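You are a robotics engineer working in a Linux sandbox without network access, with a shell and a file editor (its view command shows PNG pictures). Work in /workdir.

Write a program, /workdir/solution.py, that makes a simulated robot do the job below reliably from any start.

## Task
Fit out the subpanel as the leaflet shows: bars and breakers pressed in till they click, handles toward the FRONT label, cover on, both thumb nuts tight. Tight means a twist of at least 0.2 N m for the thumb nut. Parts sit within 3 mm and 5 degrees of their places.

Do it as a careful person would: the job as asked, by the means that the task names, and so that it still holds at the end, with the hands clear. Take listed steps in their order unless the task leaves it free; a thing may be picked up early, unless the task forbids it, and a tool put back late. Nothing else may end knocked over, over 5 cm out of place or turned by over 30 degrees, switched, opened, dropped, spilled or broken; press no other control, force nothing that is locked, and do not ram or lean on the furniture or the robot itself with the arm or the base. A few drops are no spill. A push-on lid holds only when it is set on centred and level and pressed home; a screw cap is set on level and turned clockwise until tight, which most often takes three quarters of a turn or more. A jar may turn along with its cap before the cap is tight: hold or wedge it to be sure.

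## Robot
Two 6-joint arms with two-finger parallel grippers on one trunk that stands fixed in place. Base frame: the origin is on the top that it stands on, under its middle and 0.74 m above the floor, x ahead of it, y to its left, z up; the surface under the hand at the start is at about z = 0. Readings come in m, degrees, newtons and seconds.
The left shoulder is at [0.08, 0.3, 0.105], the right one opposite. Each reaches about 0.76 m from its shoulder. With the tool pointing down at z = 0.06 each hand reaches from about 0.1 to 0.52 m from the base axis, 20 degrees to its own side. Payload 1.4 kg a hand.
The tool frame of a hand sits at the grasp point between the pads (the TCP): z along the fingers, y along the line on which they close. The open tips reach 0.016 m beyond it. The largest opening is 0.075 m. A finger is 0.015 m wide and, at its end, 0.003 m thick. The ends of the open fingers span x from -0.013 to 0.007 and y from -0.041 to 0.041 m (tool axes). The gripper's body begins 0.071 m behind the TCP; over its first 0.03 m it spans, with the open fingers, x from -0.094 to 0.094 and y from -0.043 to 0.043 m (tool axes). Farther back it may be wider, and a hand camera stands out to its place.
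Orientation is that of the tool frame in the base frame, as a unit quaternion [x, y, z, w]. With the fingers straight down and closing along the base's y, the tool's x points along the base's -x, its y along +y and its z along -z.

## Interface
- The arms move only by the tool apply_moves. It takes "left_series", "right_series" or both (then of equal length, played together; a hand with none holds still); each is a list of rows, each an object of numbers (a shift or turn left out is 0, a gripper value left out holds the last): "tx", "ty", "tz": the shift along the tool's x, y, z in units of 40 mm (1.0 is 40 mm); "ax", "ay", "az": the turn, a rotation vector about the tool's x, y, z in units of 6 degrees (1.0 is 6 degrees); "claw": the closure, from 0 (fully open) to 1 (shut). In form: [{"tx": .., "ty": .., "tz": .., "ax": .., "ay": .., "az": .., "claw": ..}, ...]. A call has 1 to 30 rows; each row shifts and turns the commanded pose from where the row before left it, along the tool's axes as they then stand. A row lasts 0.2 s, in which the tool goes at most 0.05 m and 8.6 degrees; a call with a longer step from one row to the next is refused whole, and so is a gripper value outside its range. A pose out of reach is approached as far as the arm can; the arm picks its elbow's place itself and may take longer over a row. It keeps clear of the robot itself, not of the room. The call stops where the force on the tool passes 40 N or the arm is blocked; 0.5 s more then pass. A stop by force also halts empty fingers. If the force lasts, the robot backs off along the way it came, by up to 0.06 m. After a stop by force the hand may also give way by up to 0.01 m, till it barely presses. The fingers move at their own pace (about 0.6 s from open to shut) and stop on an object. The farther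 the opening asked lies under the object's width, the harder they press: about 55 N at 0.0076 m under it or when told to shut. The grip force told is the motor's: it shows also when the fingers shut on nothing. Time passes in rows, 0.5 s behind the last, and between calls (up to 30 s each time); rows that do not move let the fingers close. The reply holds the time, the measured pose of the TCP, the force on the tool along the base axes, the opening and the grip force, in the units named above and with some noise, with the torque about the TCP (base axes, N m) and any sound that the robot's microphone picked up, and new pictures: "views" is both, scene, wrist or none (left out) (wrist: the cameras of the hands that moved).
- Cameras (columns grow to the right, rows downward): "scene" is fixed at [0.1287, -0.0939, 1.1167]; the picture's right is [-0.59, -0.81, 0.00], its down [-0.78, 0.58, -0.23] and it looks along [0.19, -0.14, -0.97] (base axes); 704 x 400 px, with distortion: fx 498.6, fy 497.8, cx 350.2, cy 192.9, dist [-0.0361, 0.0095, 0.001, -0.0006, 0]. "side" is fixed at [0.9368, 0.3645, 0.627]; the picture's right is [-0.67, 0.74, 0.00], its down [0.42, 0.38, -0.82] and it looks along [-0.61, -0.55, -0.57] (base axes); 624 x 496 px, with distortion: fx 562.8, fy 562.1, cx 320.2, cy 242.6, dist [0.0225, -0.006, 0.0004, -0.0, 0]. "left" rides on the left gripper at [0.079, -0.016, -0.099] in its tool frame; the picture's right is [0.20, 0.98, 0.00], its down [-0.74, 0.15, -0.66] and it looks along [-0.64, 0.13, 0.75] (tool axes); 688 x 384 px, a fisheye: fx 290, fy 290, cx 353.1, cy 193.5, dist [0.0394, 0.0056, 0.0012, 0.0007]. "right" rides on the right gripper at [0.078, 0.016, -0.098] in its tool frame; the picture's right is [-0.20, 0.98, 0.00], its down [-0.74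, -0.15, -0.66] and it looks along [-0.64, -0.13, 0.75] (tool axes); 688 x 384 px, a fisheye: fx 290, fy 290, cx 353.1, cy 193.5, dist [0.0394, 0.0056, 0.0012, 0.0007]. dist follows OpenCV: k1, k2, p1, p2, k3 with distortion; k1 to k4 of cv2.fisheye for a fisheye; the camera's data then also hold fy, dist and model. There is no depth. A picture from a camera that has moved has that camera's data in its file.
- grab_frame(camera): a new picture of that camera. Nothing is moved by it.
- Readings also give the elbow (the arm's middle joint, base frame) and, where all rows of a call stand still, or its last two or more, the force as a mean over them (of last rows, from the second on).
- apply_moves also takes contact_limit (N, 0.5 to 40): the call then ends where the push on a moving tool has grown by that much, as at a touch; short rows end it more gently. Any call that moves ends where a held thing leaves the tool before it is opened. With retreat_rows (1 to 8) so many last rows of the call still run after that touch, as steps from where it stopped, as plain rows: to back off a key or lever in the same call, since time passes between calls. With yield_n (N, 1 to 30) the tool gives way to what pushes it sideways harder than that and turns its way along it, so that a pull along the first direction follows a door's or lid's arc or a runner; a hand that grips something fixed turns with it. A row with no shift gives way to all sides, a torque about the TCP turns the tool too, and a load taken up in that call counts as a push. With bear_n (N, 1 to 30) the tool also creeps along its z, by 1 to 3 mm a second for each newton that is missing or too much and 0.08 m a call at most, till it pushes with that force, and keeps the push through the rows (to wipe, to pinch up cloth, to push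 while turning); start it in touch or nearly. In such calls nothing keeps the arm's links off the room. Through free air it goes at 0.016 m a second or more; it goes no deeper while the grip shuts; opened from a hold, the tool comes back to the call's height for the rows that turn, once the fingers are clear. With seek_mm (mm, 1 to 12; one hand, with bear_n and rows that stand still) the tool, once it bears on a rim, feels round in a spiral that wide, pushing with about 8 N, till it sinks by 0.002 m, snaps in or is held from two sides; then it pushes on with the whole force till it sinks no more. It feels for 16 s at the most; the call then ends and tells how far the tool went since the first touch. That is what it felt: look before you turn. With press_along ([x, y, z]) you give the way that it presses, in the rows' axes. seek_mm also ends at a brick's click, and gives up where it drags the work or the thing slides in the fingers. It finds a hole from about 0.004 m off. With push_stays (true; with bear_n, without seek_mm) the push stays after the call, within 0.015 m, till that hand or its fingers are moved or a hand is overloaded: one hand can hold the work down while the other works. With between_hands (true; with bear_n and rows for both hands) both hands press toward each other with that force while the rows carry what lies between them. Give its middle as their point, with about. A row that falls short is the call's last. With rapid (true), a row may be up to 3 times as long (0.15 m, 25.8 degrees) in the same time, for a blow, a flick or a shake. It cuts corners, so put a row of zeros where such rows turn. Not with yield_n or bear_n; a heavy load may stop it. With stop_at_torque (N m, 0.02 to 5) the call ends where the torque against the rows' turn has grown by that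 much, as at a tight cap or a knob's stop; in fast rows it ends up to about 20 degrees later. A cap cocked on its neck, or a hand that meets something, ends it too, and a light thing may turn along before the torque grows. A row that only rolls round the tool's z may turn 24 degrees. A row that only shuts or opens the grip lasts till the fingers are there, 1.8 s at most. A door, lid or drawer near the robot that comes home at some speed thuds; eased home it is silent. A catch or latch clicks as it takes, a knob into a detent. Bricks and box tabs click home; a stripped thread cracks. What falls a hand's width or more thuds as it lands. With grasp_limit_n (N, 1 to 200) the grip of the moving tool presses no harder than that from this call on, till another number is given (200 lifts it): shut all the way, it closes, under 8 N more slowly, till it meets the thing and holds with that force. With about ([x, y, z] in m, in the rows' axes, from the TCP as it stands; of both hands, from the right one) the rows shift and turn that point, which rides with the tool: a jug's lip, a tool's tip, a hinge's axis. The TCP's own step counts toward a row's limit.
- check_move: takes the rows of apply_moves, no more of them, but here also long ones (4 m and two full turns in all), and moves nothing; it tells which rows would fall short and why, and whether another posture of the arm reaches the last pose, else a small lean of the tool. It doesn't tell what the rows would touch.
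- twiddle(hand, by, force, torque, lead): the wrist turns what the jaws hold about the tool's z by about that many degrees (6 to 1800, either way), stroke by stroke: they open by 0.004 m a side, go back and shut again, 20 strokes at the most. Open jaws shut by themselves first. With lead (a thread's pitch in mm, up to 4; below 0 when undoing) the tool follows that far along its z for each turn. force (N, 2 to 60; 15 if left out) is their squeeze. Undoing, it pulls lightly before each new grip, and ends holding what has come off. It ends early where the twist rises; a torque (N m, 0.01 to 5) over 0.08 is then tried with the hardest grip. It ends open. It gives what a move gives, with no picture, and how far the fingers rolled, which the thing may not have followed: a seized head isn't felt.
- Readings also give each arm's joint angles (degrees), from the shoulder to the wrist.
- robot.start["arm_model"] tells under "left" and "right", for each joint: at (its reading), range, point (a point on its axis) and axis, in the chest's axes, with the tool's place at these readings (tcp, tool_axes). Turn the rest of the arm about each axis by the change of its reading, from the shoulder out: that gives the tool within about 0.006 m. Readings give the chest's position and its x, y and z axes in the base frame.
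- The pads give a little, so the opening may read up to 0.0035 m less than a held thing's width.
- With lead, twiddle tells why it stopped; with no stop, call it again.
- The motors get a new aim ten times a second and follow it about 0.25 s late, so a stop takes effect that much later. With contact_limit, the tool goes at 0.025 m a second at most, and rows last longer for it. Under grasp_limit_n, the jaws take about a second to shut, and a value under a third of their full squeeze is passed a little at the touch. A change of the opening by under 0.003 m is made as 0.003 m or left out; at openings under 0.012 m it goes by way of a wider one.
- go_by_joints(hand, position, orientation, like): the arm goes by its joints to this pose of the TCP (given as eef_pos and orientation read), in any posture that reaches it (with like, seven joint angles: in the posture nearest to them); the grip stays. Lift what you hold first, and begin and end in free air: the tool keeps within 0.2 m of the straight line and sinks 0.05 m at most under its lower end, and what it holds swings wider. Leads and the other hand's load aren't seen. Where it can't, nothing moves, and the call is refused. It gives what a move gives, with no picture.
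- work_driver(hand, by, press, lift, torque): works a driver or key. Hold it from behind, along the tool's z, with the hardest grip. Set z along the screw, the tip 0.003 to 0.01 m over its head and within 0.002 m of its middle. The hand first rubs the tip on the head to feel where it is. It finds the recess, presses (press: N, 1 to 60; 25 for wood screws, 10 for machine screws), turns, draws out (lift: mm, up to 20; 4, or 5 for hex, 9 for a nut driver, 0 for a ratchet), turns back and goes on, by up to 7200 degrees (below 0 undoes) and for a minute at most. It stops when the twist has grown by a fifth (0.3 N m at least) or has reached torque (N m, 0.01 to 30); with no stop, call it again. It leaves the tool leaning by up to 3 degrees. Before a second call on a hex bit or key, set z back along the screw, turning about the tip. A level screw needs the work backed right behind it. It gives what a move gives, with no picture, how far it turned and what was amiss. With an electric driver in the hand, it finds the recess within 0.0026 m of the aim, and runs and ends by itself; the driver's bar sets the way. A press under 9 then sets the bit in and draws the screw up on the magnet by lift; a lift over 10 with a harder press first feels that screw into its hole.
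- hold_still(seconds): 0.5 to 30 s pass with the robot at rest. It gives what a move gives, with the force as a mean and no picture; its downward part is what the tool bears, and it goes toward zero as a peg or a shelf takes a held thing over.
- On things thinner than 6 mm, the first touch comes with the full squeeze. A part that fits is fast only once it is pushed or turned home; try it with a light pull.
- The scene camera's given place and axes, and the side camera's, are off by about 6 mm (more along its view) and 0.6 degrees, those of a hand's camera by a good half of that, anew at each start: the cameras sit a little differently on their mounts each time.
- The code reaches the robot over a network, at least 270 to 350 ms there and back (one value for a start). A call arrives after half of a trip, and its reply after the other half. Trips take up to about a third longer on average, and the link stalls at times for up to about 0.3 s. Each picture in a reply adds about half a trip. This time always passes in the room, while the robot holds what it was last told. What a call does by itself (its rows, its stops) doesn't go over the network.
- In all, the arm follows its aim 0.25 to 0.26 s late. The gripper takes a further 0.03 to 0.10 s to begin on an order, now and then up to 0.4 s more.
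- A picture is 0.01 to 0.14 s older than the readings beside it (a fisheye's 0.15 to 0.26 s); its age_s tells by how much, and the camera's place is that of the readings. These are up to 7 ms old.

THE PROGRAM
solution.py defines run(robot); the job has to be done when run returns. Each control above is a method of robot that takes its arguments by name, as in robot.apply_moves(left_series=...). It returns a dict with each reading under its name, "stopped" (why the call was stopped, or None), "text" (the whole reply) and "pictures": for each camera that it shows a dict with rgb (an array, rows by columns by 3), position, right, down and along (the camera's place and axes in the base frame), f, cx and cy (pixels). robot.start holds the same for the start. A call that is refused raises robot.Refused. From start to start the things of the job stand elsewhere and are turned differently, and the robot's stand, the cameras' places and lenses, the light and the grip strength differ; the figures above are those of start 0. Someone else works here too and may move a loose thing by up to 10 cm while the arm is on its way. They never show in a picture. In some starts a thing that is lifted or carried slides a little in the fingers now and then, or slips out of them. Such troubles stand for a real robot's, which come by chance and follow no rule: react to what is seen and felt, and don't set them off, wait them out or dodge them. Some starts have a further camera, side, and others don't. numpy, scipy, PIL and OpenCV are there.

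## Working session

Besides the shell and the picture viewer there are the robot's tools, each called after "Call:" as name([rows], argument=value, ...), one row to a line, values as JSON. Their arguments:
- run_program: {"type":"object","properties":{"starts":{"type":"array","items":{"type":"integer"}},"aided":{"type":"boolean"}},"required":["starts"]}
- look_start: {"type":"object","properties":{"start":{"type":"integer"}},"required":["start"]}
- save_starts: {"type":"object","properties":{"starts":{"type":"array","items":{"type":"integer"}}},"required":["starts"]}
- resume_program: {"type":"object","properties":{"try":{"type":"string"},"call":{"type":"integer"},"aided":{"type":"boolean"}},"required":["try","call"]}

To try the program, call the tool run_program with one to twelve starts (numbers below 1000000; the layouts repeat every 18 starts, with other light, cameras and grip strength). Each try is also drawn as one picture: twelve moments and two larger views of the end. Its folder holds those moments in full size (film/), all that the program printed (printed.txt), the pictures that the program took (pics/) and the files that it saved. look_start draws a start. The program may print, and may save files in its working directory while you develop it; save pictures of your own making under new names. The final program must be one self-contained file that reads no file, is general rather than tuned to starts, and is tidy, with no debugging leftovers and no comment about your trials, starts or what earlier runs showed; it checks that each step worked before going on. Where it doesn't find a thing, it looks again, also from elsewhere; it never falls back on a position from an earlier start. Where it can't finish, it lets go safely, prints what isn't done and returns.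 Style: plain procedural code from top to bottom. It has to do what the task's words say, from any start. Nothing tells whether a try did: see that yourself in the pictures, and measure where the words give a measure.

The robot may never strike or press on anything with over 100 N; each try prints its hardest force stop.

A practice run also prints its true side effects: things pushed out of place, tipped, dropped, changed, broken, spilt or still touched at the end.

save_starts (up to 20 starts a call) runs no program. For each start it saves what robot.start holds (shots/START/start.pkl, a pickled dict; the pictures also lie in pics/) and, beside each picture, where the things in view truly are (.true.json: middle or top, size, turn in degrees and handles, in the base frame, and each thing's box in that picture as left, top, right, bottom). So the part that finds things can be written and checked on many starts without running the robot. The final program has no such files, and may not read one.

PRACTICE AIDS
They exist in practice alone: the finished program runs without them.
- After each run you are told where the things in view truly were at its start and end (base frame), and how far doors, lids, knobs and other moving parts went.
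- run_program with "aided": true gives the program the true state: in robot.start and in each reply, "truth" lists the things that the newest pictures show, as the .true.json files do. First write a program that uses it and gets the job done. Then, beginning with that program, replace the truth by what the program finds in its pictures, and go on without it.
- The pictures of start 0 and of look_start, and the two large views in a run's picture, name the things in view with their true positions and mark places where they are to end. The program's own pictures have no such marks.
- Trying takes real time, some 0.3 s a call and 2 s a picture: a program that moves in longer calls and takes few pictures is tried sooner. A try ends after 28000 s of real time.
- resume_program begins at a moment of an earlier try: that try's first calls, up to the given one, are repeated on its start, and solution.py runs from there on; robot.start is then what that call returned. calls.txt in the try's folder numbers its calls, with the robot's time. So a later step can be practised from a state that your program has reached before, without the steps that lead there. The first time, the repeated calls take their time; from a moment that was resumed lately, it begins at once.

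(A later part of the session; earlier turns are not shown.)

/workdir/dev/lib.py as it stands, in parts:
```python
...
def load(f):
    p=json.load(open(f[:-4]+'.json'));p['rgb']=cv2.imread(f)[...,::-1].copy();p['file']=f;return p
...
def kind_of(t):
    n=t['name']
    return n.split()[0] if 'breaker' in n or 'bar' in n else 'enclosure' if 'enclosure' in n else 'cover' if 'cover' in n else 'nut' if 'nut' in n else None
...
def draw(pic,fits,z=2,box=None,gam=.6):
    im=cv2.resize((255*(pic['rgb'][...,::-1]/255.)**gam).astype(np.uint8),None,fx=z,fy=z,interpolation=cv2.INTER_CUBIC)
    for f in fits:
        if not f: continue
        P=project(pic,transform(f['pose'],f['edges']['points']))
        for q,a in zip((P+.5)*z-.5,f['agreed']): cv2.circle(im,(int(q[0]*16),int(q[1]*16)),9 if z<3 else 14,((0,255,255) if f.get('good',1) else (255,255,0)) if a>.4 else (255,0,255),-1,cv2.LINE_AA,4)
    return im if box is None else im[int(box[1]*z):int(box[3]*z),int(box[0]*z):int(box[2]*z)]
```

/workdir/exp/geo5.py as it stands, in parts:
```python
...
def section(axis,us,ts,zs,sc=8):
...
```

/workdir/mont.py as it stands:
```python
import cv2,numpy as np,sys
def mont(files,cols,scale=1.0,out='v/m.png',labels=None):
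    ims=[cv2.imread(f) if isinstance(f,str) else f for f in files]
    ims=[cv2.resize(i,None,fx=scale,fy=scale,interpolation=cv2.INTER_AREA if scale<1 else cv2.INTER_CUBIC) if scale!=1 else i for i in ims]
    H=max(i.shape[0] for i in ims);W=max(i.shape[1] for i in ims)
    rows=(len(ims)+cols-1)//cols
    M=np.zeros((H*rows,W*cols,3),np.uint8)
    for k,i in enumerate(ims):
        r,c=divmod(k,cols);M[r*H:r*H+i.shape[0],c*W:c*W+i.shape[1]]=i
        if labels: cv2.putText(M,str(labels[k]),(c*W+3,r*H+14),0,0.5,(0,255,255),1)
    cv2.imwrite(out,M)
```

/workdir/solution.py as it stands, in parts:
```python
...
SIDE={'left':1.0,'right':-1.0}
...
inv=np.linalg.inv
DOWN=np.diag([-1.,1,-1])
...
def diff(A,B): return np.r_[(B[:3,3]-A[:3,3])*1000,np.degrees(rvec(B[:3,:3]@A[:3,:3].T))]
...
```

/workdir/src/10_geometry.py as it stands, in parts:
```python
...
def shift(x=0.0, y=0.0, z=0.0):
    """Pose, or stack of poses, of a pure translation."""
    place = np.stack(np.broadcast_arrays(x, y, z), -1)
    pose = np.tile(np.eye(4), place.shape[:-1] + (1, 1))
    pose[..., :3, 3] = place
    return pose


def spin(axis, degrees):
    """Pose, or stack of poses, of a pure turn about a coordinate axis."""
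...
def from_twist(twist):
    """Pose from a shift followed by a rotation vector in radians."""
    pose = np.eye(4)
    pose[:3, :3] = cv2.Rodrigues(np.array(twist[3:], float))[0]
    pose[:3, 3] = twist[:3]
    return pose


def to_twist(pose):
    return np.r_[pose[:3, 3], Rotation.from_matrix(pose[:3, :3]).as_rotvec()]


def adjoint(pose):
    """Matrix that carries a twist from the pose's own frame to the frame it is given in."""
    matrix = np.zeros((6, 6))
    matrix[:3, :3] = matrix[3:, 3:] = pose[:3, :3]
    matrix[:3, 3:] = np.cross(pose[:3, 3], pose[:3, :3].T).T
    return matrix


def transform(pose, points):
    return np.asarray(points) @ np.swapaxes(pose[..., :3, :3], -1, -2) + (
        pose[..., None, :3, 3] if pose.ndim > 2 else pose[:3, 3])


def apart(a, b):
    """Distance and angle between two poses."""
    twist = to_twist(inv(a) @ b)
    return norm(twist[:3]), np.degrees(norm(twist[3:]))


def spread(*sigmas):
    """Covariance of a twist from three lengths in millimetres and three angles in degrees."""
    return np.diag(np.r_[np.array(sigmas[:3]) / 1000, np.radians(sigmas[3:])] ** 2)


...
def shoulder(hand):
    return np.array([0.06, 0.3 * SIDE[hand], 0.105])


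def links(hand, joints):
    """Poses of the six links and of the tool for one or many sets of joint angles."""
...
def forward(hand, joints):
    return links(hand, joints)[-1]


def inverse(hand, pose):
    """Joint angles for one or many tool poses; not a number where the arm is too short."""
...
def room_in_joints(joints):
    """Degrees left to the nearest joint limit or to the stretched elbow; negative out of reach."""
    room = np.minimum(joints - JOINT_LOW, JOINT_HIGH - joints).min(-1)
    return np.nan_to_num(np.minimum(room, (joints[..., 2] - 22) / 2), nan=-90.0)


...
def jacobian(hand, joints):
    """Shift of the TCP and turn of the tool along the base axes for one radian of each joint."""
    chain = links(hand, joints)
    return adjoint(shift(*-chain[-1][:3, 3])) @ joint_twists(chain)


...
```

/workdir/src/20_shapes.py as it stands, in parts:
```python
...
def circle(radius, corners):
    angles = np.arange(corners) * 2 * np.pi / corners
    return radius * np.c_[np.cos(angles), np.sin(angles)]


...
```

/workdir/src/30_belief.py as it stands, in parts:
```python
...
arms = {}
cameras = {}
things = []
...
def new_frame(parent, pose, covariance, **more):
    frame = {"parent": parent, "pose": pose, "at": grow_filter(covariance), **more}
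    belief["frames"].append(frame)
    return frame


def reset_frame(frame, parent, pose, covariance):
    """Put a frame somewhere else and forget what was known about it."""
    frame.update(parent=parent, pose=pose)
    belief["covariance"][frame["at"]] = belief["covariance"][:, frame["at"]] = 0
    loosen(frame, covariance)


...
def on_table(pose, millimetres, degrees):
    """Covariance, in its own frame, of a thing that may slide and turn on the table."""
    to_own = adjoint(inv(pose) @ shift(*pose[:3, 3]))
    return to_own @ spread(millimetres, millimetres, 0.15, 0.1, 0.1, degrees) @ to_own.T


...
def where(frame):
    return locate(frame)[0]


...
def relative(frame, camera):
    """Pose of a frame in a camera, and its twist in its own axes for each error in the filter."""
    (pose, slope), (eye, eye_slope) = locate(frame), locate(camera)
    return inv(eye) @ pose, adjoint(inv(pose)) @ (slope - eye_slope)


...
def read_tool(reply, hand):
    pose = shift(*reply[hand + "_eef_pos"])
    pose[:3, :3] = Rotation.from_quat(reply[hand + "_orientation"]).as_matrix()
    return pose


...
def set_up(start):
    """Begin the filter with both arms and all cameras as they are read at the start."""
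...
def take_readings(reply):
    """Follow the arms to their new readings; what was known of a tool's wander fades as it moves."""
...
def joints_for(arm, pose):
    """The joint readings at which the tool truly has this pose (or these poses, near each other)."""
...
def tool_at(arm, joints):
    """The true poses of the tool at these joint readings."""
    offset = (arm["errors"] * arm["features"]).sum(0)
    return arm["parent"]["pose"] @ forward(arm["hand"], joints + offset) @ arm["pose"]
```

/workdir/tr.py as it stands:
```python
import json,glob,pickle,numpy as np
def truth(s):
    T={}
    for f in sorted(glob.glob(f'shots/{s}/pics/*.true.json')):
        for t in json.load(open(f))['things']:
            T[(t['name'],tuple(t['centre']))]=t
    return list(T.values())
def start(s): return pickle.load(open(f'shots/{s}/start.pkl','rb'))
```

View /workdir/v/m1.png

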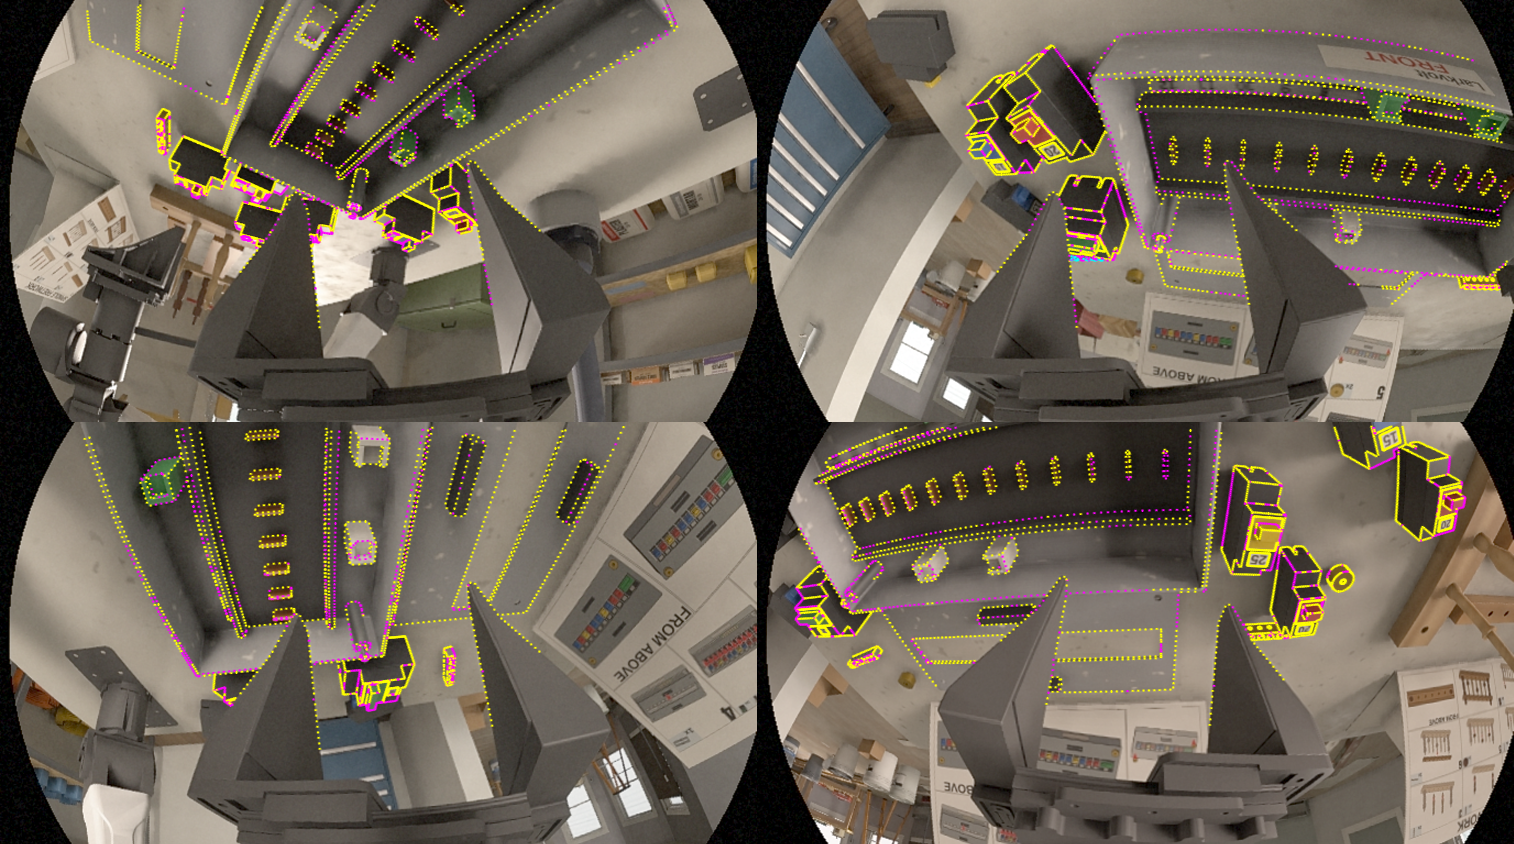

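```bash
cd /workdir && cat > /tmp/t2.py <<'E'
exec(open('/workdir/dev/lib.py').read())
for s in range(18):
    T=truth(s);E=[t for t in T if kind_of(t)=='enclosure'][0]
    far=sorted([(round(min(np.hypot(t['centre'][0]-.06,t['centre'][1]-y) for y in (.3,-.3)),2),kind_of(t)) for t in T if kind_of(t)])[::-1][:3]
    print(s,E['centre'][:2],E['yaw'],'lying',[kind_of(t) for t in T if t['tilt']>5],'far',[(float(a),b) for a,b in far],[t['yaw'] for t in T if kind_of(t) in('brass','silver','cover')],[t['name'] for t in T if not kind_of(t)])
E
python /tmp/t2.py
```

```text
0 [0.296, -0.202] -91.0 lying ['red', 'blue', 'blue', 'red'] far [(0.53, 'nut'), (0.5, 'brass'), (0.45, 'yellow')] [-91.0, -100.0, -91.0] []
1 [0.245, -0.34] -90.0 lying ['red', 'yellow', 'yellow'] far [(0.5, 'silver'), (0.45, 'blue'), (0.44, 'nut')] [-90.0, -69.0, -81.0] []
2 [0.247, -0.033] -92.0 lying ['red'] far [(0.48, 'cover'), (0.43, 'brass'), (0.41, 'silver')] [-90.0, -86.0, -92.0] []
3 [0.259, -0.042] -96.0 lying ['silver', 'yellow'] far [(0.5, 'nut'), (0.49, 'silver'), (0.49, 'cover')] [-89.0, -94.0, 103.0] []
4 [0.25, -0.283] -88.0 lying ['brass'] far [(0.51, 'silver'), (0.49, 'nut'), (0.43, 'brass')] [-90.0, -62.0, -108.0] []
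5 [0.28, -0.284] -94.0 lying ['green'] far [(0.52, 'brass'), (0.49, 'silver'), (0.47, 'nut')] [-90.0, -77.0, -73.0] []
6 [0.238, -0.197] -91.0 lying [] far [(0.49, 'nut'), (0.42, 'brass'), (0.41, 'blue')] [-89.0, -95.0, -89.0] []
7 [0.264, -0.193] -94.0 lying ['brass', 'yellow', 'blue'] far [(0.56, 'nut'), (0.47, 'brass'), (0.43, 'cover')] [-90.0, -76.0, -103.0] []
8 [0.299, -0.292] -93.0 lying ['blue', 'blue'] far [(0.53, 'nut'), (0.51, 'silver'), (0.51, 'brass')] [-90.0, -65.0, -112.0] []
9 [0.21, -0.038] -93.0 lying ['blue', 'yellow'] far [(0.48, 'nut'), (0.45, 'cover'), (0.43, 'brass')] [-100.0, -90.0, -84.0] []
10 [0.295, -0.29] -90.0 lying ['yellow', 'blue'] far [(0.54, 'nut'), (0.46, 'silver'), (0.46, 'brass')] [-89.0, -99.0, -97.0] []
11 [0.236, -0.282] -89.0 lying ['blue', 'blue'] far [(0.51, 'nut'), (0.47, 'blue'), (0.44, 'brass')] [-90.0, -97.0, -71.0] []
12 [0.258, -0.34] -83.0 lying ['silver'] far [(0.53, 'silver'), (0.5, 'blue'), (0.46, 'brass')] [-87.0, -110.0, 104.0] []
13 [0.253, -0.051] -87.0 lying [] far [(0.47, 'cover'), (0.41, 'silver'), (0.41, 'nut')] [-89.0, -108.0, -95.0] []
14 [0.294, -0.029] -90.0 lying ['yellow', 'blue'] far [(0.5, 'cover'), (0.43, 'silver'), (0.42, 'brass')] [-90.0, -88.0, -75.0] []
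15 [0.207, -0.302] -90.0 lying ['red', 'blue'] far [(0.48, 'nut'), (0.41, 'silver'), (0.39, 'brass')] [-90.0, -81.0, -74.0] []
16 [0.3, -0.282] -89.0 lying ['blue'] far [(0.5, 'nut'), (0.48, 'silver'), (0.48, 'blue')] [-91.0, -100.0, -108.0] []
17 [0.247, -0.183] -89.0 lying ['green'] far [(0.49, 'nut'), (0.42, 'brass'), (0.41, 'blue')] [-89.0, -103.0, -90.0] []
```

```bash
cd /workdir && sed -i 's/^TOOL_WANDER = .*/TOOL_WANDER = spread(1.0, 1.0, 0.8, 0.2, 0.2, 0.25)/' src/30_belief.py && cat > src/50_room.py <<'E'
# ---------------------------------------------------------------- room to move in

CELL = 0.002
MAP_CORNER = np.array([-0.3, -0.9])
MAP_SIZE = (560, 860)
room = {"fixed": np.zeros(MAP_SIZE, np.float32)}


def cells(points):
    """Map indices under points."""
    index = np.rint(np.nan_to_num((points[..., :2] - MAP_CORNER) / CELL)).astype(int)
    return np.clip(index[..., 0], 0, MAP_SIZE[0] - 1), np.clip(index[..., 1], 0, MAP_SIZE[1] - 1)


def draw_blocks(blocks):
    """Height map of convex blocks, each given by its corners."""
    heights = np.zeros(MAP_SIZE, np.float32)
    for corners in sorted(blocks, key=lambda c: c[:, Z].max()):
        footprint = cv2.convexHull(np.rint((corners[:, :2] - MAP_CORNER)[:, ::-1] / CELL * 16).astype(np.int32))
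        cv2.fillConvexPoly(heights, footprint, float(corners[:, Z].max()), shift=4)
    return heights


def widen(heights, radius):
    size = 2 * round(radius / CELL) + 1
    return cv2.dilate(heights, cv2.getStructuringElement(cv2.MORPH_ELLIPSE, (size, size)))


def height_map(without=None):
    """The heights of all that stands on the table."""
    blocks = []
    for thing in things:
        if thing is not without and not thing.get("lost") and not is_held(thing):
            pose = where(thing)
            blocks += [transform(pose, s["points"]) for s in thing["shape"]["solids"]]
    return np.maximum(room["fixed"], draw_blocks(blocks))


def is_held(thing):
    return any(arm["holds"] is thing for arm in arms.values())


def hand_points(hand, width):
    """Points, in the tool frame, on the fingers, the gripper's body, its motor and its camera."""
    depths = [section[0] for section in FINGER_SECTIONS]
    points = []
    for z in (15.9, 10, 3, -5, -14, -24, -35, -47, -60):
        x0, x1, y0, y1 = (np.interp(-z, np.negative(depths), [section[i][j] for section in FINGER_SECTIONS])
                          for i in (1, 2) for j in (0, 1))
        points += [(x, s * (500 * width + y), z) for x in np.linspace(x0, x1, int((x1 - x0) / 16) + 2)
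                   for y in ((y1,) if z > -20 else (y0, y1)) for s in (-1, 1)]
    points += itertools.product(np.linspace(-94, 12, 6), np.linspace(-45, 45, 5), (-71,))
    points += itertools.product((-94, -60), (-45, 0, 45), (-101,))
    points += [(a - 44, b, z) for a, b in circle(38, 8) for z in (-130, -165, -200)]
    points += itertools.product((66, 98), -16 * SIDE[hand] + np.array([-15, 15]), (-88, -122))
    points += [(x, -10 * SIDE[hand], -104) for x in (15, 40)]
    return np.array(points) / 1000


def part_points(shape):
    """Points spread along a shape's longer edges."""
    points = []
    for a, b in shape["edges"]:
        if norm(b - a) > 0.008:
            points += list(np.linspace(a, b, int(norm(b - a) / 0.02) + 2))
    return np.array(points)[np.unique(np.round(np.array(points) / 0.008), axis=0, return_index=True)[1]]


def headroom(heights, poses, points):
    """For each pose, the least height of the points over what is under them."""
    placed = transform(poses, points)
    return (placed[..., Z] - heights[cells(placed)]).min(-1)


def arm_headroom(arm, joints, heights):
    """The same for the forearm and the wrist."""
    chain = links(arm["hand"], joints)
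    elbow, wrist, hand = (chain[k][..., :3, 3] for k in (2, 3, 4))
    placed = np.stack([hand, wrist, (2 * wrist + elbow) / 3, (wrist + 2 * elbow) / 3], -2)
    outside = norm(placed[..., :2] - shoulder(arm["hand"])[:2], axis=-1) > 0.12
    return np.where(outside, placed[..., Z] - 0.045 - heights[cells(placed)], 1.0).min(-1)


def raised(arm, pose, rise):
    """Joint readings with the tool so much higher, leaning outward only as far as it must; None if it can't be."""
    outward = pose[:2, 3] - shoulder(arm["hand"])[:2]
    heading = spin(Z, np.degrees(np.arctan2(outward[1], outward[0])))
    leans = heading @ spin(Y, -np.arange(0.0, min(60, 1 + 500 * rise), 3)) @ inv(heading)
    joints = joints_for(arm, shift(*pose[:3, 3] + (0, 0, rise)) @ leans @ shift(*-pose[:3, 3]) @ pose)
    fine = np.flatnonzero(room_in_joints(joints) > (1.5 if rise else -1))
    return joints[fine[0]] if len(fine) else None


def between(start, end, step=0.015, turn=4.0):
    """Poses along the straight way from one pose to another, without the first."""
    distance, angle = apart(start, end)
    twist = to_twist(inv(start) @ end)
    count = int(max(distance / step, angle / turn)) + 1
    return np.array([start @ from_twist(twist * k / count) for k in range(1, count + 1)])


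def find_way(arm, goal):
    """Joint readings that take the tool up, across and down to a goal, clear of everything; None if there are none."""
    heights = widen(height_map(), 0.016)
    points = hand_points(arm["hand"], arm["width"])
    if arm["holds"]:
        points = np.r_[points, transform(arm["holds"]["pose"], part_points(arm["holds"]["shape"]))]
    here = where(arm)
    best, best_gap = None, 0.004
    for level in np.arange(min(here[Z, 3], goal[Z, 3]), 0.36, 0.02):
        tops = [raised(arm, pose, max(level - pose[Z, 3], 0.0)) for pose in (here, goal)]
        if tops[0] is None or tops[1] is None:
            continue
        across = np.linspace(*tops, int((np.abs(tops[1] - tops[0]) / (2, 2, 2, 4, 4, 6)).max()) + 2)
        gap = min(headroom(heights, tool_at(arm, across), points).min(), arm_headroom(arm, across, heights).min())
        if gap > best_gap:
            up, down = (joints_for(arm, between(*ends)) for ends in
                        ((here, tool_at(arm, tops[0])), (tool_at(arm, tops[1]), goal)))
            way = np.r_[up[:-1], across, down]
            best, best_gap = way[np.isfinite(way).all(1)], gap
        if best_gap > 0.02:
            break
    return best


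E
cat > src/55_motion.py <<'E'
# ---------------------------------------------------------------- moving


def claw_for(width):
    return float(np.clip(1 - width / 0.075, 0, 1))


def send(robot, arm, aims, claw=None, still=0, **options):
    """Command the tool through these poses, one row each, and follow the readings. Returns the last reply."""
    rows = []
    for aim in [*aims, *[aims[-1] if len(aims) else arm["aim"]] * still]:
        twist = to_twist(inv(arm["aim"]) @ aim)
        rows.append(dict(zip(("tx", "ty", "tz", "ax", "ay", "az"),
                             map(float, np.r_[twist[:3] / 0.04, np.degrees(twist[3:]) / 6]))))
        arm["aim"] = aim
    if claw is not None:
        rows[0]["claw"] = claw
    views = options.pop("views", "none")
    while rows:
        now, rows = rows[:30], rows[30:]
        reply = robot.apply_moves(**{arm["hand"] + "_series": now}, views="none" if rows else views, **options)
        take_readings(reply)
        if reply["stopped"]:
            arm["aim"] = read_tool(reply, arm["hand"])
            break
    return reply


def paced(arm, commands, step):
    """Poses for joint commands, spaced evenly by at most a step a row and eased at both ends."""
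    start = inverse(arm["hand"], arm["aim"])
    path = np.r_[[start if np.isfinite(start).all() else arm["joints"]], commands]
    path = np.concatenate([np.linspace(a, b, int(np.abs(b - a).max() / 3) + 2)[1:] for a, b in zip(path, path[1:])]
                          + [path[:1]])
    path = np.roll(path, 1, axis=0)
    poses = forward(arm["hand"], path)
    moves = np.array([apart(a, b) for a, b in zip(poses, poses[1:])])
    length = np.r_[0, np.cumsum(np.maximum(moves[:, 0] / step, moves[:, 1] / min(7.5, 400 * step)) + 1e-9)]
    count = int(np.ceil(length[-1]))
    strides = np.r_[0.5, np.ones(count - 1), 0.5] if count > 2 else np.ones(count)
    marks = np.cumsum(strides) / strides.sum() * length[-1]
    return forward(arm["hand"], np.array([np.interp(marks, length, column) for column in path.T]).T)


def move(robot, arm, way, step=0.035, push=None, **options):
    """Take the joints through these readings, making up for their sag and friction.

    With push, the tool also bears on what it touches with that force (newtons, base axes).
    """
    way = np.atleast_2d(way)
    heading = np.clip(np.diff(np.r_[[arm["joints"]], way], axis=0) / 0.04, -1, 1)
    commands = way + arm["sag"] + STICTION * heading
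    if push is not None:
        commands = commands + jacobian(arm["hand"], way[-1])[:3].T @ push / STIFFNESS
    reply = send(robot, arm, paced(arm, commands, step), **options)
    if push is None and not reply["stopped"]:
        arm["sag"] = np.clip(arm["sag"] + (way[-1] - arm["joints"]) * np.abs(heading[-1]), -4, 4)
    return reply


def glide(robot, arm, goal, step=0.02, **options):
    """Move the tool straight to a pose."""
    way = joints_for(arm, between(where(arm), goal))
    if room_in_joints(way).min() < -3:
        raise Setback("a pose is out of reach")
    return move(robot, arm, way, step, **options)


def travel(robot, arm, goal, **options):
    """Take the tool to a pose by a way that is clear of everything."""
    way = find_way(arm, goal)
    if way is None:
        raise Setback("no clear way was found")
    reply = move(robot, arm, way, **options)
    if reply["stopped"]:
        raise Setback("the arm was stopped on its way: " + str(reply["stopped"]))
    return reply


def settle(robot, arm, goal, within=0.0006):
    """Nudge the tool until it stands at a pose."""
    for _ in range(5):
        distance, angle = apart(where(arm), goal)
        if distance + angle * 0.0008 < within:
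            return
        glide(robot, arm, goal)


def look(robot, arm, wanted=()):
    """Take a picture with the hand's camera and learn from all that it shows. Returns it and the wanted fits."""
    picture = send(robot, arm, [], still=1, views="wrist")["pictures"][arm["hand"]]
    camera = cameras[arm["hand"]]
    if not arm["holds"] and arm["width"] > 0.01:
        sight(picture, camera, arm)
    fits = {}
    for thing in sorted(things, key=lambda t: -t["shape"]["radius"] / norm(relative(t, camera)[0][:3, 3])):
        if not thing.get("lost") and (any(thing is w for w in wanted) or len(fits) < 6):
            fit = sight(picture, camera, thing)
            if fit:
                fits[id(thing)] = fit
    return picture, [fits.get(id(thing)) for thing in wanted]


class Setback(Exception):
    """A step did not go as planned."""


E
cat > dev/hooks.py <<'E'

# ================= development hooks =================
import pickle as _pk, time as _tm
np.set_printoptions(precision=2,suppress=True,linewidth=200)
_LOG=[];_N=[0];_FITS=[]
def mm(T): t=to_twist(T);return np.r_[t[:3]*1000,np.degrees(t[3:])].round(2)
def kind_of(t):
    n=t['name']
    return n.split()[0] if 'breaker' in n or 'bar' in n else 'enclosure' if 'enclosure' in n else 'cover' if 'cover' in n else 'nut' if 'nut' in n else None
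def tpose(t,flip=0):
    R=spin(Z,t['yaw'])
    if t['tilt']>45: R=R@(spin(X,90 if flip else -90) if 'bar' in t['name'] else spin(Y,90 if flip else -90))
    return shift(*t['centre'])@R@shift(z=-t['size'][2]/2)
class _Spy:
    def __init__(s,robot): s._r=robot;s.start=robot.start;s.Refused=robot.Refused
    def __getattr__(s,name):
        f=getattr(s._r,name)
        def g(**k):
            r=f(**k);_N[0]+=1
            for c,p in r.get('pictures',{}).items(): p['call']=_N[0];p['name']=c
            with open('log.pkl','ab') as o: _pk.dump(('call',_N[0],name,k,{a:b for a,b in r.items() if a!='pictures'}),o)
            return r
        return g
_sight=sight
def sight(picture,camera,frame,*a,**k):
    fit=_sight(picture,camera,frame,*a,**k)
    if fit:
        with open('log.pkl','ab') as o: _pk.dump(('fit',picture.get('call',0),picture.get('name'),frame.get('kind','hand'),dict(fit,edges=dict(points=fit['edges']['points'].astype(np.float32)))),o)
    return fit
def say(*a): print(f'[{_N[0]}]',*a,flush=True)
E
cat > build.py <<'E'
import sys,glob
parts=[open(f).read() for f in sorted(glob.glob('/workdir/src/*.py'))]
text=''.join(parts).rstrip()+'\n'
for f in sys.argv[1:]: text+='\n\n'+open('/workdir/dev/'+f+'.py').read()
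open('/workdir/solution.py','w').write(text);compile(text,'solution.py','exec');print(len(text.splitlines()),'lines')
E
cat > dev/test1.py <<'E'
def aided_init(robot):
    set_up(robot.start)
    for t in robot.start['truth']:
        k=kind_of(t)
        if k and t['tilt']<45:
            T=tpose(t);things.append(new_frame(None,T,on_table(T,3,2),kind=k,shape=SHAPES[k]))
        elif k:
            c=np.array(t['centre']);room['fixed']=np.maximum(room['fixed'],draw_blocks([np.c_[circle(.045,12)+c[:2],[.05 if k=='green' else .025]*12]]))
    for h in SIDE: sight(robot.start['pictures'][h],cameras[h],arms[h])
def near(kind,xy): return min((t for t in things if t['kind']==kind),key=lambda t:norm(where(t)[:2,3]-xy))
def show(r,h='right'):
    t=r['text'];i=t.find('sound');return f"F {r.get(h+'_mean force',r[h+'_force'])} w {r[h+'_width']} g {r[h+'_finger_force']} stop {r['stopped']} {t[i-10:i+80] if i>=0 else ''} {[k for k in r if 'sound' in k]}"
def t_pick(robot,arm,part,grip,opening,rise=.05,**k):
    travel(robot,arm,shift(z=rise)@where(part)@grip,claw=claw_for(opening))
    say('hover',mm(inv(shift(z=rise)@where(part)@grip)@where(arm)));f=look(robot,arm,[part])[1][0];say(f['support'],mm(inv(shift(z=rise)@where(part)@grip)@where(arm)))
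    settle(robot,arm,shift(z=.03)@where(part)@grip,.002);look(robot,arm,[part])
    glide(robot,arm,where(part)@grip);say('down',mm(inv(where(part)@grip)@where(arm)));settle(robot,arm,where(part)@grip,.001)
    r=send(robot,arm,[],claw=1.0,still=4,**k);say('grip',show(r,arm['hand']),mm(inv(where(part)@grip)@where(arm)))
    T=inv(where(arm))@where(part);reset_frame(part,arm,T,adjoint(inv(T))@spread(2,1.5,2,2,3,2)@adjoint(inv(T)).T);arm['holds']=part
    glide(robot,arm,shift(z=.03)@where(arm));f=look(robot,arm,[part])[1][0];say('in hand',f['support'],mm(part['pose']@grip))
def t_align(robot,arm,part,E,seat,rise,n=3):
    for k in range(n):
        goal=lambda:where(E)@shift(z=rise)@seat@inv(part['pose'])
        n0=_N[0];settle(robot,arm,goal());a=mm(inv(where(E)@shift(z=rise)@seat)@where(part));f=look(robot,arm,[part,E])[1]
        say('align',_N[0]-n0-1,a,'->',mm(inv(where(E)@shift(z=rise)@seat)@where(part)),[x and round(x['support'],2) for x in f],arm['sag'])
def t_press(robot,arm,part,E,seat,forces,first):
    off=lambda:mm(inv(where(E)@seat)@where(part))
    for dz in first:
        s=arm['sag'].copy();r=glide(robot,arm,where(E)@shift(z=dz)@seat@inv(part['pose']),step=.005,still=2,push=np.zeros(3));say('dz',dz,off(),show(r,arm['hand']))
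    for F in forces:
        r=move(robot,arm,joints_for(arm,where(E)@seat@inv(part['pose'])),.005,push=np.array([0,0,-F]),still=2);say('F',F,off(),show(r,arm['hand']))
        if r['stopped'] or 'click' in r['text']: print(r['text'][:900]);break
    look(robot,arm,[part,E]);say('seen',off())
    move(robot,arm,arm['joints'],push=np.zeros(3));look(robot,arm,[part,E]);say('unloaded',off())
def t_release(robot,arm,part,E,opening,rise=.04):
    send(robot,arm,[],claw=claw_for(opening),still=3);reset_frame(part,E,inv(where(E))@where(part),spread(2,2,2,2,2,2));arm['holds']=None
    glide(robot,arm,shift(z=rise)@where(arm));f=look(robot,arm,[part,E])[1];say('released',mm(part['pose']),[x and round(x['support'],2) for x in f])
def run(robot):
    robot=_Spy(robot);aided_init(robot);arm=arms['right'];E=near('enclosure',(0,0))
    for p,a in (((.25,-.33,.15),0),((.3,-.25,.15),70),((.3,-.3,.14),-60)):
        travel(robot,arm,shift(*p)@spin(Z,a)@DOWN);look(robot,arm)
    for xy,kind,slot,yaw in (((.265,-.4),'red',9,0),((.188,-.5),'yellow',8,180)):
        part=near(kind,xy);grip=shift(z=.0415+.0156)@spin(Z,yaw)@DOWN;seat=shift((slot-5.5)*.0254,0,.0123)
        t_pick(robot,arm,part,grip,.06)
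        travel(robot,arm,where(E)@shift(z=.07)@seat@inv(part['pose']));look(robot,arm,[part,E])
        t_align(robot,arm,part,E,seat,.062 if slot==8 else .02)
        t_press(robot,arm,part,E,seat,(5,10,15,20,25,30,34),(.04,.015,.009,.005,0) if slot==8 else (.012,.009,.006,.003,0))
        t_release(robot,arm,part,E,.056)
    part=near('silver',(0,0));grip=shift(z=.005+.0156)@DOWN;seat=shift(.03,.062,.0327)
    t_pick(robot,arm,part,grip,.03,.04)
    travel(robot,arm,where(E)@shift(z=.035)@seat@inv(part['pose']));look(robot,arm,[part,E])
    t_align(robot,arm,part,E,seat,.009)
    t_press(robot,arm,part,E,seat,(5,10,15,20,25,30,34),(.005,.003,0))
    t_release(robot,arm,part,E,.018)
E
python build.py hooks test1
```

```text
1005 lines
```

Call:
run_program(starts=[0], aided=true)

```text
start 0: the program crashed; ended at 89 s after 57 calls; force stops 0; side effects: none; picture: runs/008_start0/film.png
truly, at the start (base frame, m): subpanel enclosure middle [0.296, -0.202, 0.033], turned -91.0 degrees; panel cover middle [0.497, -0.205, 0.01], turned -91.0 degrees; brass ground bar middle [0.475, 0.025, 0.008], turned -100.0 degrees; silver neutral bar middle [0.452, -0.455, 0.008], turned -91.0 degrees; green double breaker middle [0.382, -0.442, 0.033], turned -79.0 degrees; red twenty amp breaker middle [0.292, 0.017, 0.012], turned -106.0 degrees; red twenty amp breaker middle [0.265, -0.4, 0.033], turned -90.0 degrees; blue fifteen amp breaker middle [0.162, 0.014, 0.033], turned -103.0 degrees; yellow twenty five amp breaker middle [0.398, 0.004, 0.033], turned -93.0 degrees; blue fifteen amp breaker middle [0.277, -0.454, 0.012], turned -112.0 degrees; blue fifteen amp breaker middle [0.283, 0.158, 0.012], turned 73.0 degrees; red twenty amp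 breaker middle [0.38, 0.052, 0.033], turned -90.0 degrees; yellow twenty five amp breaker middle [0.188, -0.499, 0.033], turned -102.0 degrees; red twenty amp breaker middle [0.435, 0.167, 0.012], turned 139.0 degrees; blue fifteen amp breaker middle [0.399, -0.538, 0.033], turned -76.0 degrees; thumb nut middle [0.543, 0.07, 0.008], turned -67.0 degrees
truly, at the end (base frame, m): subpanel enclosure middle [0.296, -0.202, 0.033], turned -91.0 degrees; panel cover middle [0.497, -0.205, 0.01], turned -91.0 degrees; brass ground bar middle [0.475, 0.025, 0.008], turned -100.0 degrees; silver neutral bar middle [0.452, -0.455, 0.008], turned -91.0 degrees; green double breaker middle [0.382, -0.442, 0.033], turned -79.0 degrees; red twenty amp breaker middle [0.292, 0.017, 0.012], turned -106.0 degrees; red twenty amp breaker middle [0.293, -0.291, 0.043], turned -91.0 degrees; blue fifteen amp breaker middle [0.162, 0.014, 0.033], turned -103.0 degrees; yellow twenty five amp breaker middle [0.398, 0.004, 0.033], turned -93.0 degrees; blue fifteen amp breaker middle [0.277, -0.454, 0.012], turned -112.0 degrees; blue fifteen amp breaker middle [0.283, 0.158, 0.012], turned 73.0 degrees; red twenty amp breaker middle [0.38, 0.052, 0.033], turned -90.0 degrees; yellow twenty five amp breaker middle [0.188, -0.499, 0.033], turned -102.0 degrees; red twenty amp breaker middle [0.435, 0.167, 0.012], turned 139.0 degrees; blue fifteen amp breaker middle [0.399, -0.538, 0.033], turned -76.0 degrees; thumb nut middle [0.543, 0.07, 0.008], turned -67.0 degrees
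np.float64(0.81), np.float64(0.58)] [-0.16 -0.6  -0.22  0.02  0.38 -0.03]
[33] align 5 [-0.03 -0.6  -1.84 -0.03 -0.05 -0.01] -> [-0.15 -0.76 -2.1  -0.06  0.06 -0.05] [np.float64(0.8), np.float64(0.56)] [ 0.02 -0.49 -0.39  0.01  0.44 -0.06]
[39] align 5 [-0.17  0.33 -0.2   0.05 -0.01  0.05] -> [-0.5   0.58 -0.2   0.05  0.08  0.17] [np.float64(0.81), np.float64(0.57)] [ 0.   -0.37 -0.26  0.11  0.31  0.02]
[40] dz 0.012 [-0.47 -0.43 11.23 -0.17  0.08  0.17] F [0.12, 0.29, -0.19] w 0.0434 g 55.0 stop None  []
[41] dz 0.009 [-0.17  0.59  9.14  0.23 -0.04 -0.09] F [1.35, -0.18, -0.82] w 0.0434 g 55.7 stop None  []
[42] dz 0.006 [-0.32  0.13  6.57  0.01  0.01  0.  ] F [-0.45, 0.3, -0.65] w 0.0434 g 55.3 stop None  []
[43] dz 0.003 [-0.24  0.21  3.4  -0.01 -0.01  0.01] F [-0.01, 0.1, -0.09] w 0.0434 g 54.9 stop None  []
[44] dz 0 [-0.18 -0.15  0.32  0.01 -0.02 -0.03] F [0.25, 0.17, -0.2] w 0.0434 g 55.5 stop None  []
[45] F 5 [ 0.83 -0.17 -1.3  -0.2  -0.22  0.11] F [0.27, -0.24, 3.79] w 0.0434 g 54.9 stop None  []
[46] F 10 [ 1.67 -0.17 -1.48 -0.21 -0.35  0.06] F [0.13, 0.42, 4.93] w 0.0434 g 55.0 stop None  []
[47] F 15 [ 1.74 -0.3  -1.73 -0.14 -0.4   0.08] F [-1.95, -0.26, 8.89] w 0.0434 g 54.6 stop None  []
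[48] F 20 [ 1.71 -0.68 -1.89 -0.13 -0.49  0.04] F [-0.47, -0.98, 14.69] w 0.0434 g 55.1 stop None  []
[49] F 25 [ 1.92 -0.79 -1.99 -0.14 -0.54  0.05] F [-0.98, -0.2, 19.08] w 0.0434 g 55.2 stop None  []
[50] F 30 [ 2.2  -1.37 -3.44 -0.6  -0.56  0.05] F [0.28, 0.58, 23.11] w 0.0434 g 55.1 stop None  []
[51] F 34 [ 2.3  -2.78 -4.99 -0.96 -0.56  0.01] F [-1.14, -0.08, 25.16] w 0.0434 g 54.5 stop None  []
[52] seen [ 2.29 -0.39 -3.85 -0.72 -0.71  0.24]
[54] unloaded [ 0.52 -0.6  -1.04  0.08 -0.26 -0.18]
[57] released [88.82  0.2  11.64  0.55  0.4  -0.02] [np.float64(0.9), np.float64(0.5)]
Traceback (most recent call last):
  File "solution.py", line 995, in run
    t_pick(robot,arm,part,grip,.06)
    ~~~~~~^^^^^^^^^^^^^^^^^^^^^^^^^
  File "solution.py", line 965, in t_pick
    travel(robot,arm,shift(z=rise)@where(part)@grip,claw=claw_for(opening))
    ~~~~~~^^^^^^^^^^^^^^^^^^^^^^^^^^^^^^^^^^^^^^^^^^^^^^^^^^^^^^^^^^^^^^^^^
  File "solution.py", line 885, in travel
    raise Setback("no clear way was found")
<run_path>.Setback: no clear way was found
```

```bash
cd /workdir && head -c 2500 runs/008_start0/printed.txt; cat > dev/lg.py <<'E'
exec(open('/workdir/dev/lib.py').read())
def rundir(n,s=None): return sorted(glob.glob(f'/workdir/runs/{int(n):03d}_start{"*" if s is None else s}'))[0]
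def readlog(d):
    L=[]
    with open(d+'/log.pkl','rb') as f:
        while True:
            try: L.append(pickle.load(f))
            except Exception: return L
def picfile(d,call,cam):
    F=glob.glob(f'{d}/pics/{call:03d}_{cam}.png');return F[0] if F else None
def view(d,calls,cols=2,z=1.1,box=None,out='v/m1.png',plain=False):
    L=readlog(d);ims=[];lab=[]
    for c in calls:
        for f in sorted(glob.glob(f'{d}/pics/{c:03d}_*.png')):
            cam=f.split('_')[-1][:-4];fits=[e[4] for e in L if e[0]=='fit' and e[1]==c and e[2]==cam]
            ims.append(draw(load(f),[] if plain else fits,z,box));lab.append(f'{c} {cam} '+' '.join(f"{e[3][:2]}{e[4]['support']:.2f}" for e in L if e[0]=='fit' and e[1]==c and e[2]==cam))
    mont(ims,cols,1,out,lab)
if __name__=='__main__' and sys.argv[0].endswith('lg.py'):
    a=sys.argv[1].split(':');kw=eval('dict('+' '.join(sys.argv[3:])+')');view(rundir(*a),[int(x) for x in sys.argv[2].split(',')],**kw)
E
ls runs/008_start0/pics | grep png | tr '\n' ' '; python - <<'E'
exec(open('/workdir/dev/lg.py').read().split("if __name__")[0])
L=readlog(rundir(8))
for e in L:
    if e[0]=='call' and e[1] in (45,51): print(e[4]['text'])
E
```

```text
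[7] hover [ 1.32  1.37 -1.85 -0.02  0.05 -0.44]
[8] 0.8517326465640083 [ 0.27  0.54 -1.32  0.11 -0.28 -0.37]
[11] down [ 0.1   0.52 -1.37  0.02 -0.12  0.06]
[17] grip F [-0.1, -0.65, 7.53] w 0.0434 g 55.2 stop None  [] [ 0.73  0.46 -1.17 -0.22 -0.15  0.01]
[19] in hand 0.875024858475694 [-0.65 -0.27  1.25  0.11  0.22  0.16]
[27] align 5 [-0.51  0.03  0.07  0.07  0.04  0.19] -> [ 0.2  -0.27 -0.03  0.    0.25  0.11] [np.float64(0.81), np.float64(0.58)] [-0.16 -0.6  -0.22  0.02  0.38 -0.03]
[33] align 5 [-0.03 -0.6  -1.84 -0.03 -0.05 -0.01] -> [-0.15 -0.76 -2.1  -0.06  0.06 -0.05] [np.float64(0.8), np.float64(0.56)] [ 0.02 -0.49 -0.39  0.01  0.44 -0.06]
[39] align 5 [-0.17  0.33 -0.2   0.05 -0.01  0.05] -> [-0.5   0.58 -0.2   0.05  0.08  0.17] [np.float64(0.81), np.float64(0.57)] [ 0.   -0.37 -0.26  0.11  0.31  0.02]
[40] dz 0.012 [-0.47 -0.43 11.23 -0.17  0.08  0.17] F [0.12, 0.29, -0.19] w 0.0434 g 55.0 stop None  []
[41] dz 0.009 [-0.17  0.59  9.14  0.23 -0.04 -0.09] F [1.35, -0.18, -0.82] w 0.0434 g 55.7 stop None  []
[42] dz 0.006 [-0.32  0.13  6.57  0.01  0.01  0.  ] F [-0.45, 0.3, -0.65] w 0.0434 g 55.3 stop None  []
[43] dz 0.003 [-0.24  0.21  3.4  -0.01 -0.01  0.01] F [-0.01, 0.1, -0.09] w 0.0434 g 54.9 stop None  []
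[44] dz 0 [-0.18 -0.15  0.32  0.01 -0.02 -0.03] F [0.25, 0.17, -0.2] w 0.0434 g 55.5 stop None  []
[45] F 5 [ 0.83 -0.17 -1.3  -0.2  -0.22  0.11] F [0.27, -0.24, 3.79] w 0.0434 g 54.9 stop None  []
[46] F 10 [ 1.67 -0.17 -1.48 -0.21 -0.35  0.06] F [0.13, 0.42, 4.93] w 0.0434 g 55.0 stop None  []
[47] F 15 [ 1.74 -0.3  -1.73 -0.14 -0.4   0.08] F [-1.95, -0.26, 8.89] w 0.0434 g 54.6 stop None  []
[48] F 20 [ 1.71 -0.68 -1.89 -0.13 -0.49  0.04] F [-0.47, -0.98, 14.69] w 0.0434 g 55.1 stop None  []
[49] F 25 [ 1.92 -0.79 -1.99 -0.14 -0.54  0.05] F [-0.98, -0.2, 19.08] w 0.0434 g 55.2 stop None  []
[50] F 30 [ 2.2  -1.37 -3.44 -0.6  -0.56  0.05] F [0.28, 0.58, 23.11] w 0.0434 g 55.1 stop None  []
[51] F 34 [ 2.3  -2.78 -4.99 -0.96 -0.56  0.01] F [-1.14, -0.08, 25.16] w 0.0434 g 54.5 stop None  []
[52] seen [ 2.29 -0.39 -3.85 -0.72 -0.71  0.24]
[54] unloaded [ 0.52 -0.6  -1.04  0.08 -0.26 -0.18]
[57] released [88.82  0.2  11.64  0.55  0.4  -0.02] [np.float64(0.9), np.float64(0.5)]
Traceback (most recent call last):
  File "solutio000_left.png 000_right.png 000_scene.png 000_side.png 002_right.png 005_right.png 008_right.png 010_right.png 013_right.png 024_right.png 027_right.png 034_right.png 041_right.png 048_right.png 065_right.png 068_right.png 071_right.png t: 69.4
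left_eef_pos: [0.3974, 0.2953, 0.1312]
left_orientation: [0.0, 1.0, -0.004, -0.005]
left_force: [-0.4, -0.3, -0.2]
left_mean force: [-0.02, 0.18, -0.04]
left_wrist_torque: [-0.02, 0.03, -0.02]
left_width: 0.075
left_finger_force: 0.1
left_joint angles: [0.5, 25.4, 0.0, 72.2, 83.0, 89.6, 0.6]
left_elbow: [0.193, 0.2989, 0.3439]
right_eef_pos: [0.2939, -0.2892, 0.0651]
right_orientation: [0.717, 0.697, -0.024, -0.019]
right_force: [0.1, -0.6, 4.3]
right_mean force: [0.27, -0.24, 3.79]
right_wrist_torque: [0.04, -0.16, -0.02]
right_width: 0.0434
right_finger_force: 54.9
right_joint angles: [-7.5, -3.2, 0.0, 121.5, 65.1, 90.8, 84.1]
right_elbow: [0.065, -0.301, 0.3691]
right joints allow a turn about the tool's z of: [30.0, -220.0]
chest position: [0.0001, -0.0001, 0.1049]
chest axes: [[1.0, 0.0, 0.0], [0.0, 1.0, 0.0], [0.0, 0.0, 1.0]]
t: 79.4
left_eef_pos: [0.3974, 0.2953, 0.1312]
left_orientation: [0.0, 1.0, -0.004, -0.005]
left_force: [0.2, -0.8, -0.2]
left_mean force: [-0.1, -0.05, -0.04]
left_wrist_torque: [0.02, 0.01, 0.0]
left_width: 0.075
left_finger_force: 0.1
left_joint angles: [0.5, 25.4, 0.0, 72.2, 83.0, 89.6, 0.6]
left_elbow: [0.193, 0.2989, 0.3439]
right_eef_pos: [0.2918, -0.2903, 0.0616]
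right_orientation: [0.717, 0.696, -0.031, -0.022]
right_force: [-3.0, -0.4, 25.6]
right_mean force: [-1.14, -0.08, 25.16]
right_wrist_torque: [0.23, -0.32, 0.03]
right_width: 0.0434
right_finger_force: 54.5
right_joint angles: [-7.5, -2.7, 0.0, 121.9, 65.0, 91.2, 84.2]
right_elbow: [0.0671, -0.3009, 0.3689]
right joints allow a turn about the tool's z of: [30.0, -220.0]
chest position: [0.0001, -0.0001, 0.1049]
chest axes: [[1.0, 0.0, 0.0003], [0.0, 1.0, -0.0002], [-0.0003, 0.0002, 1.0]]
```

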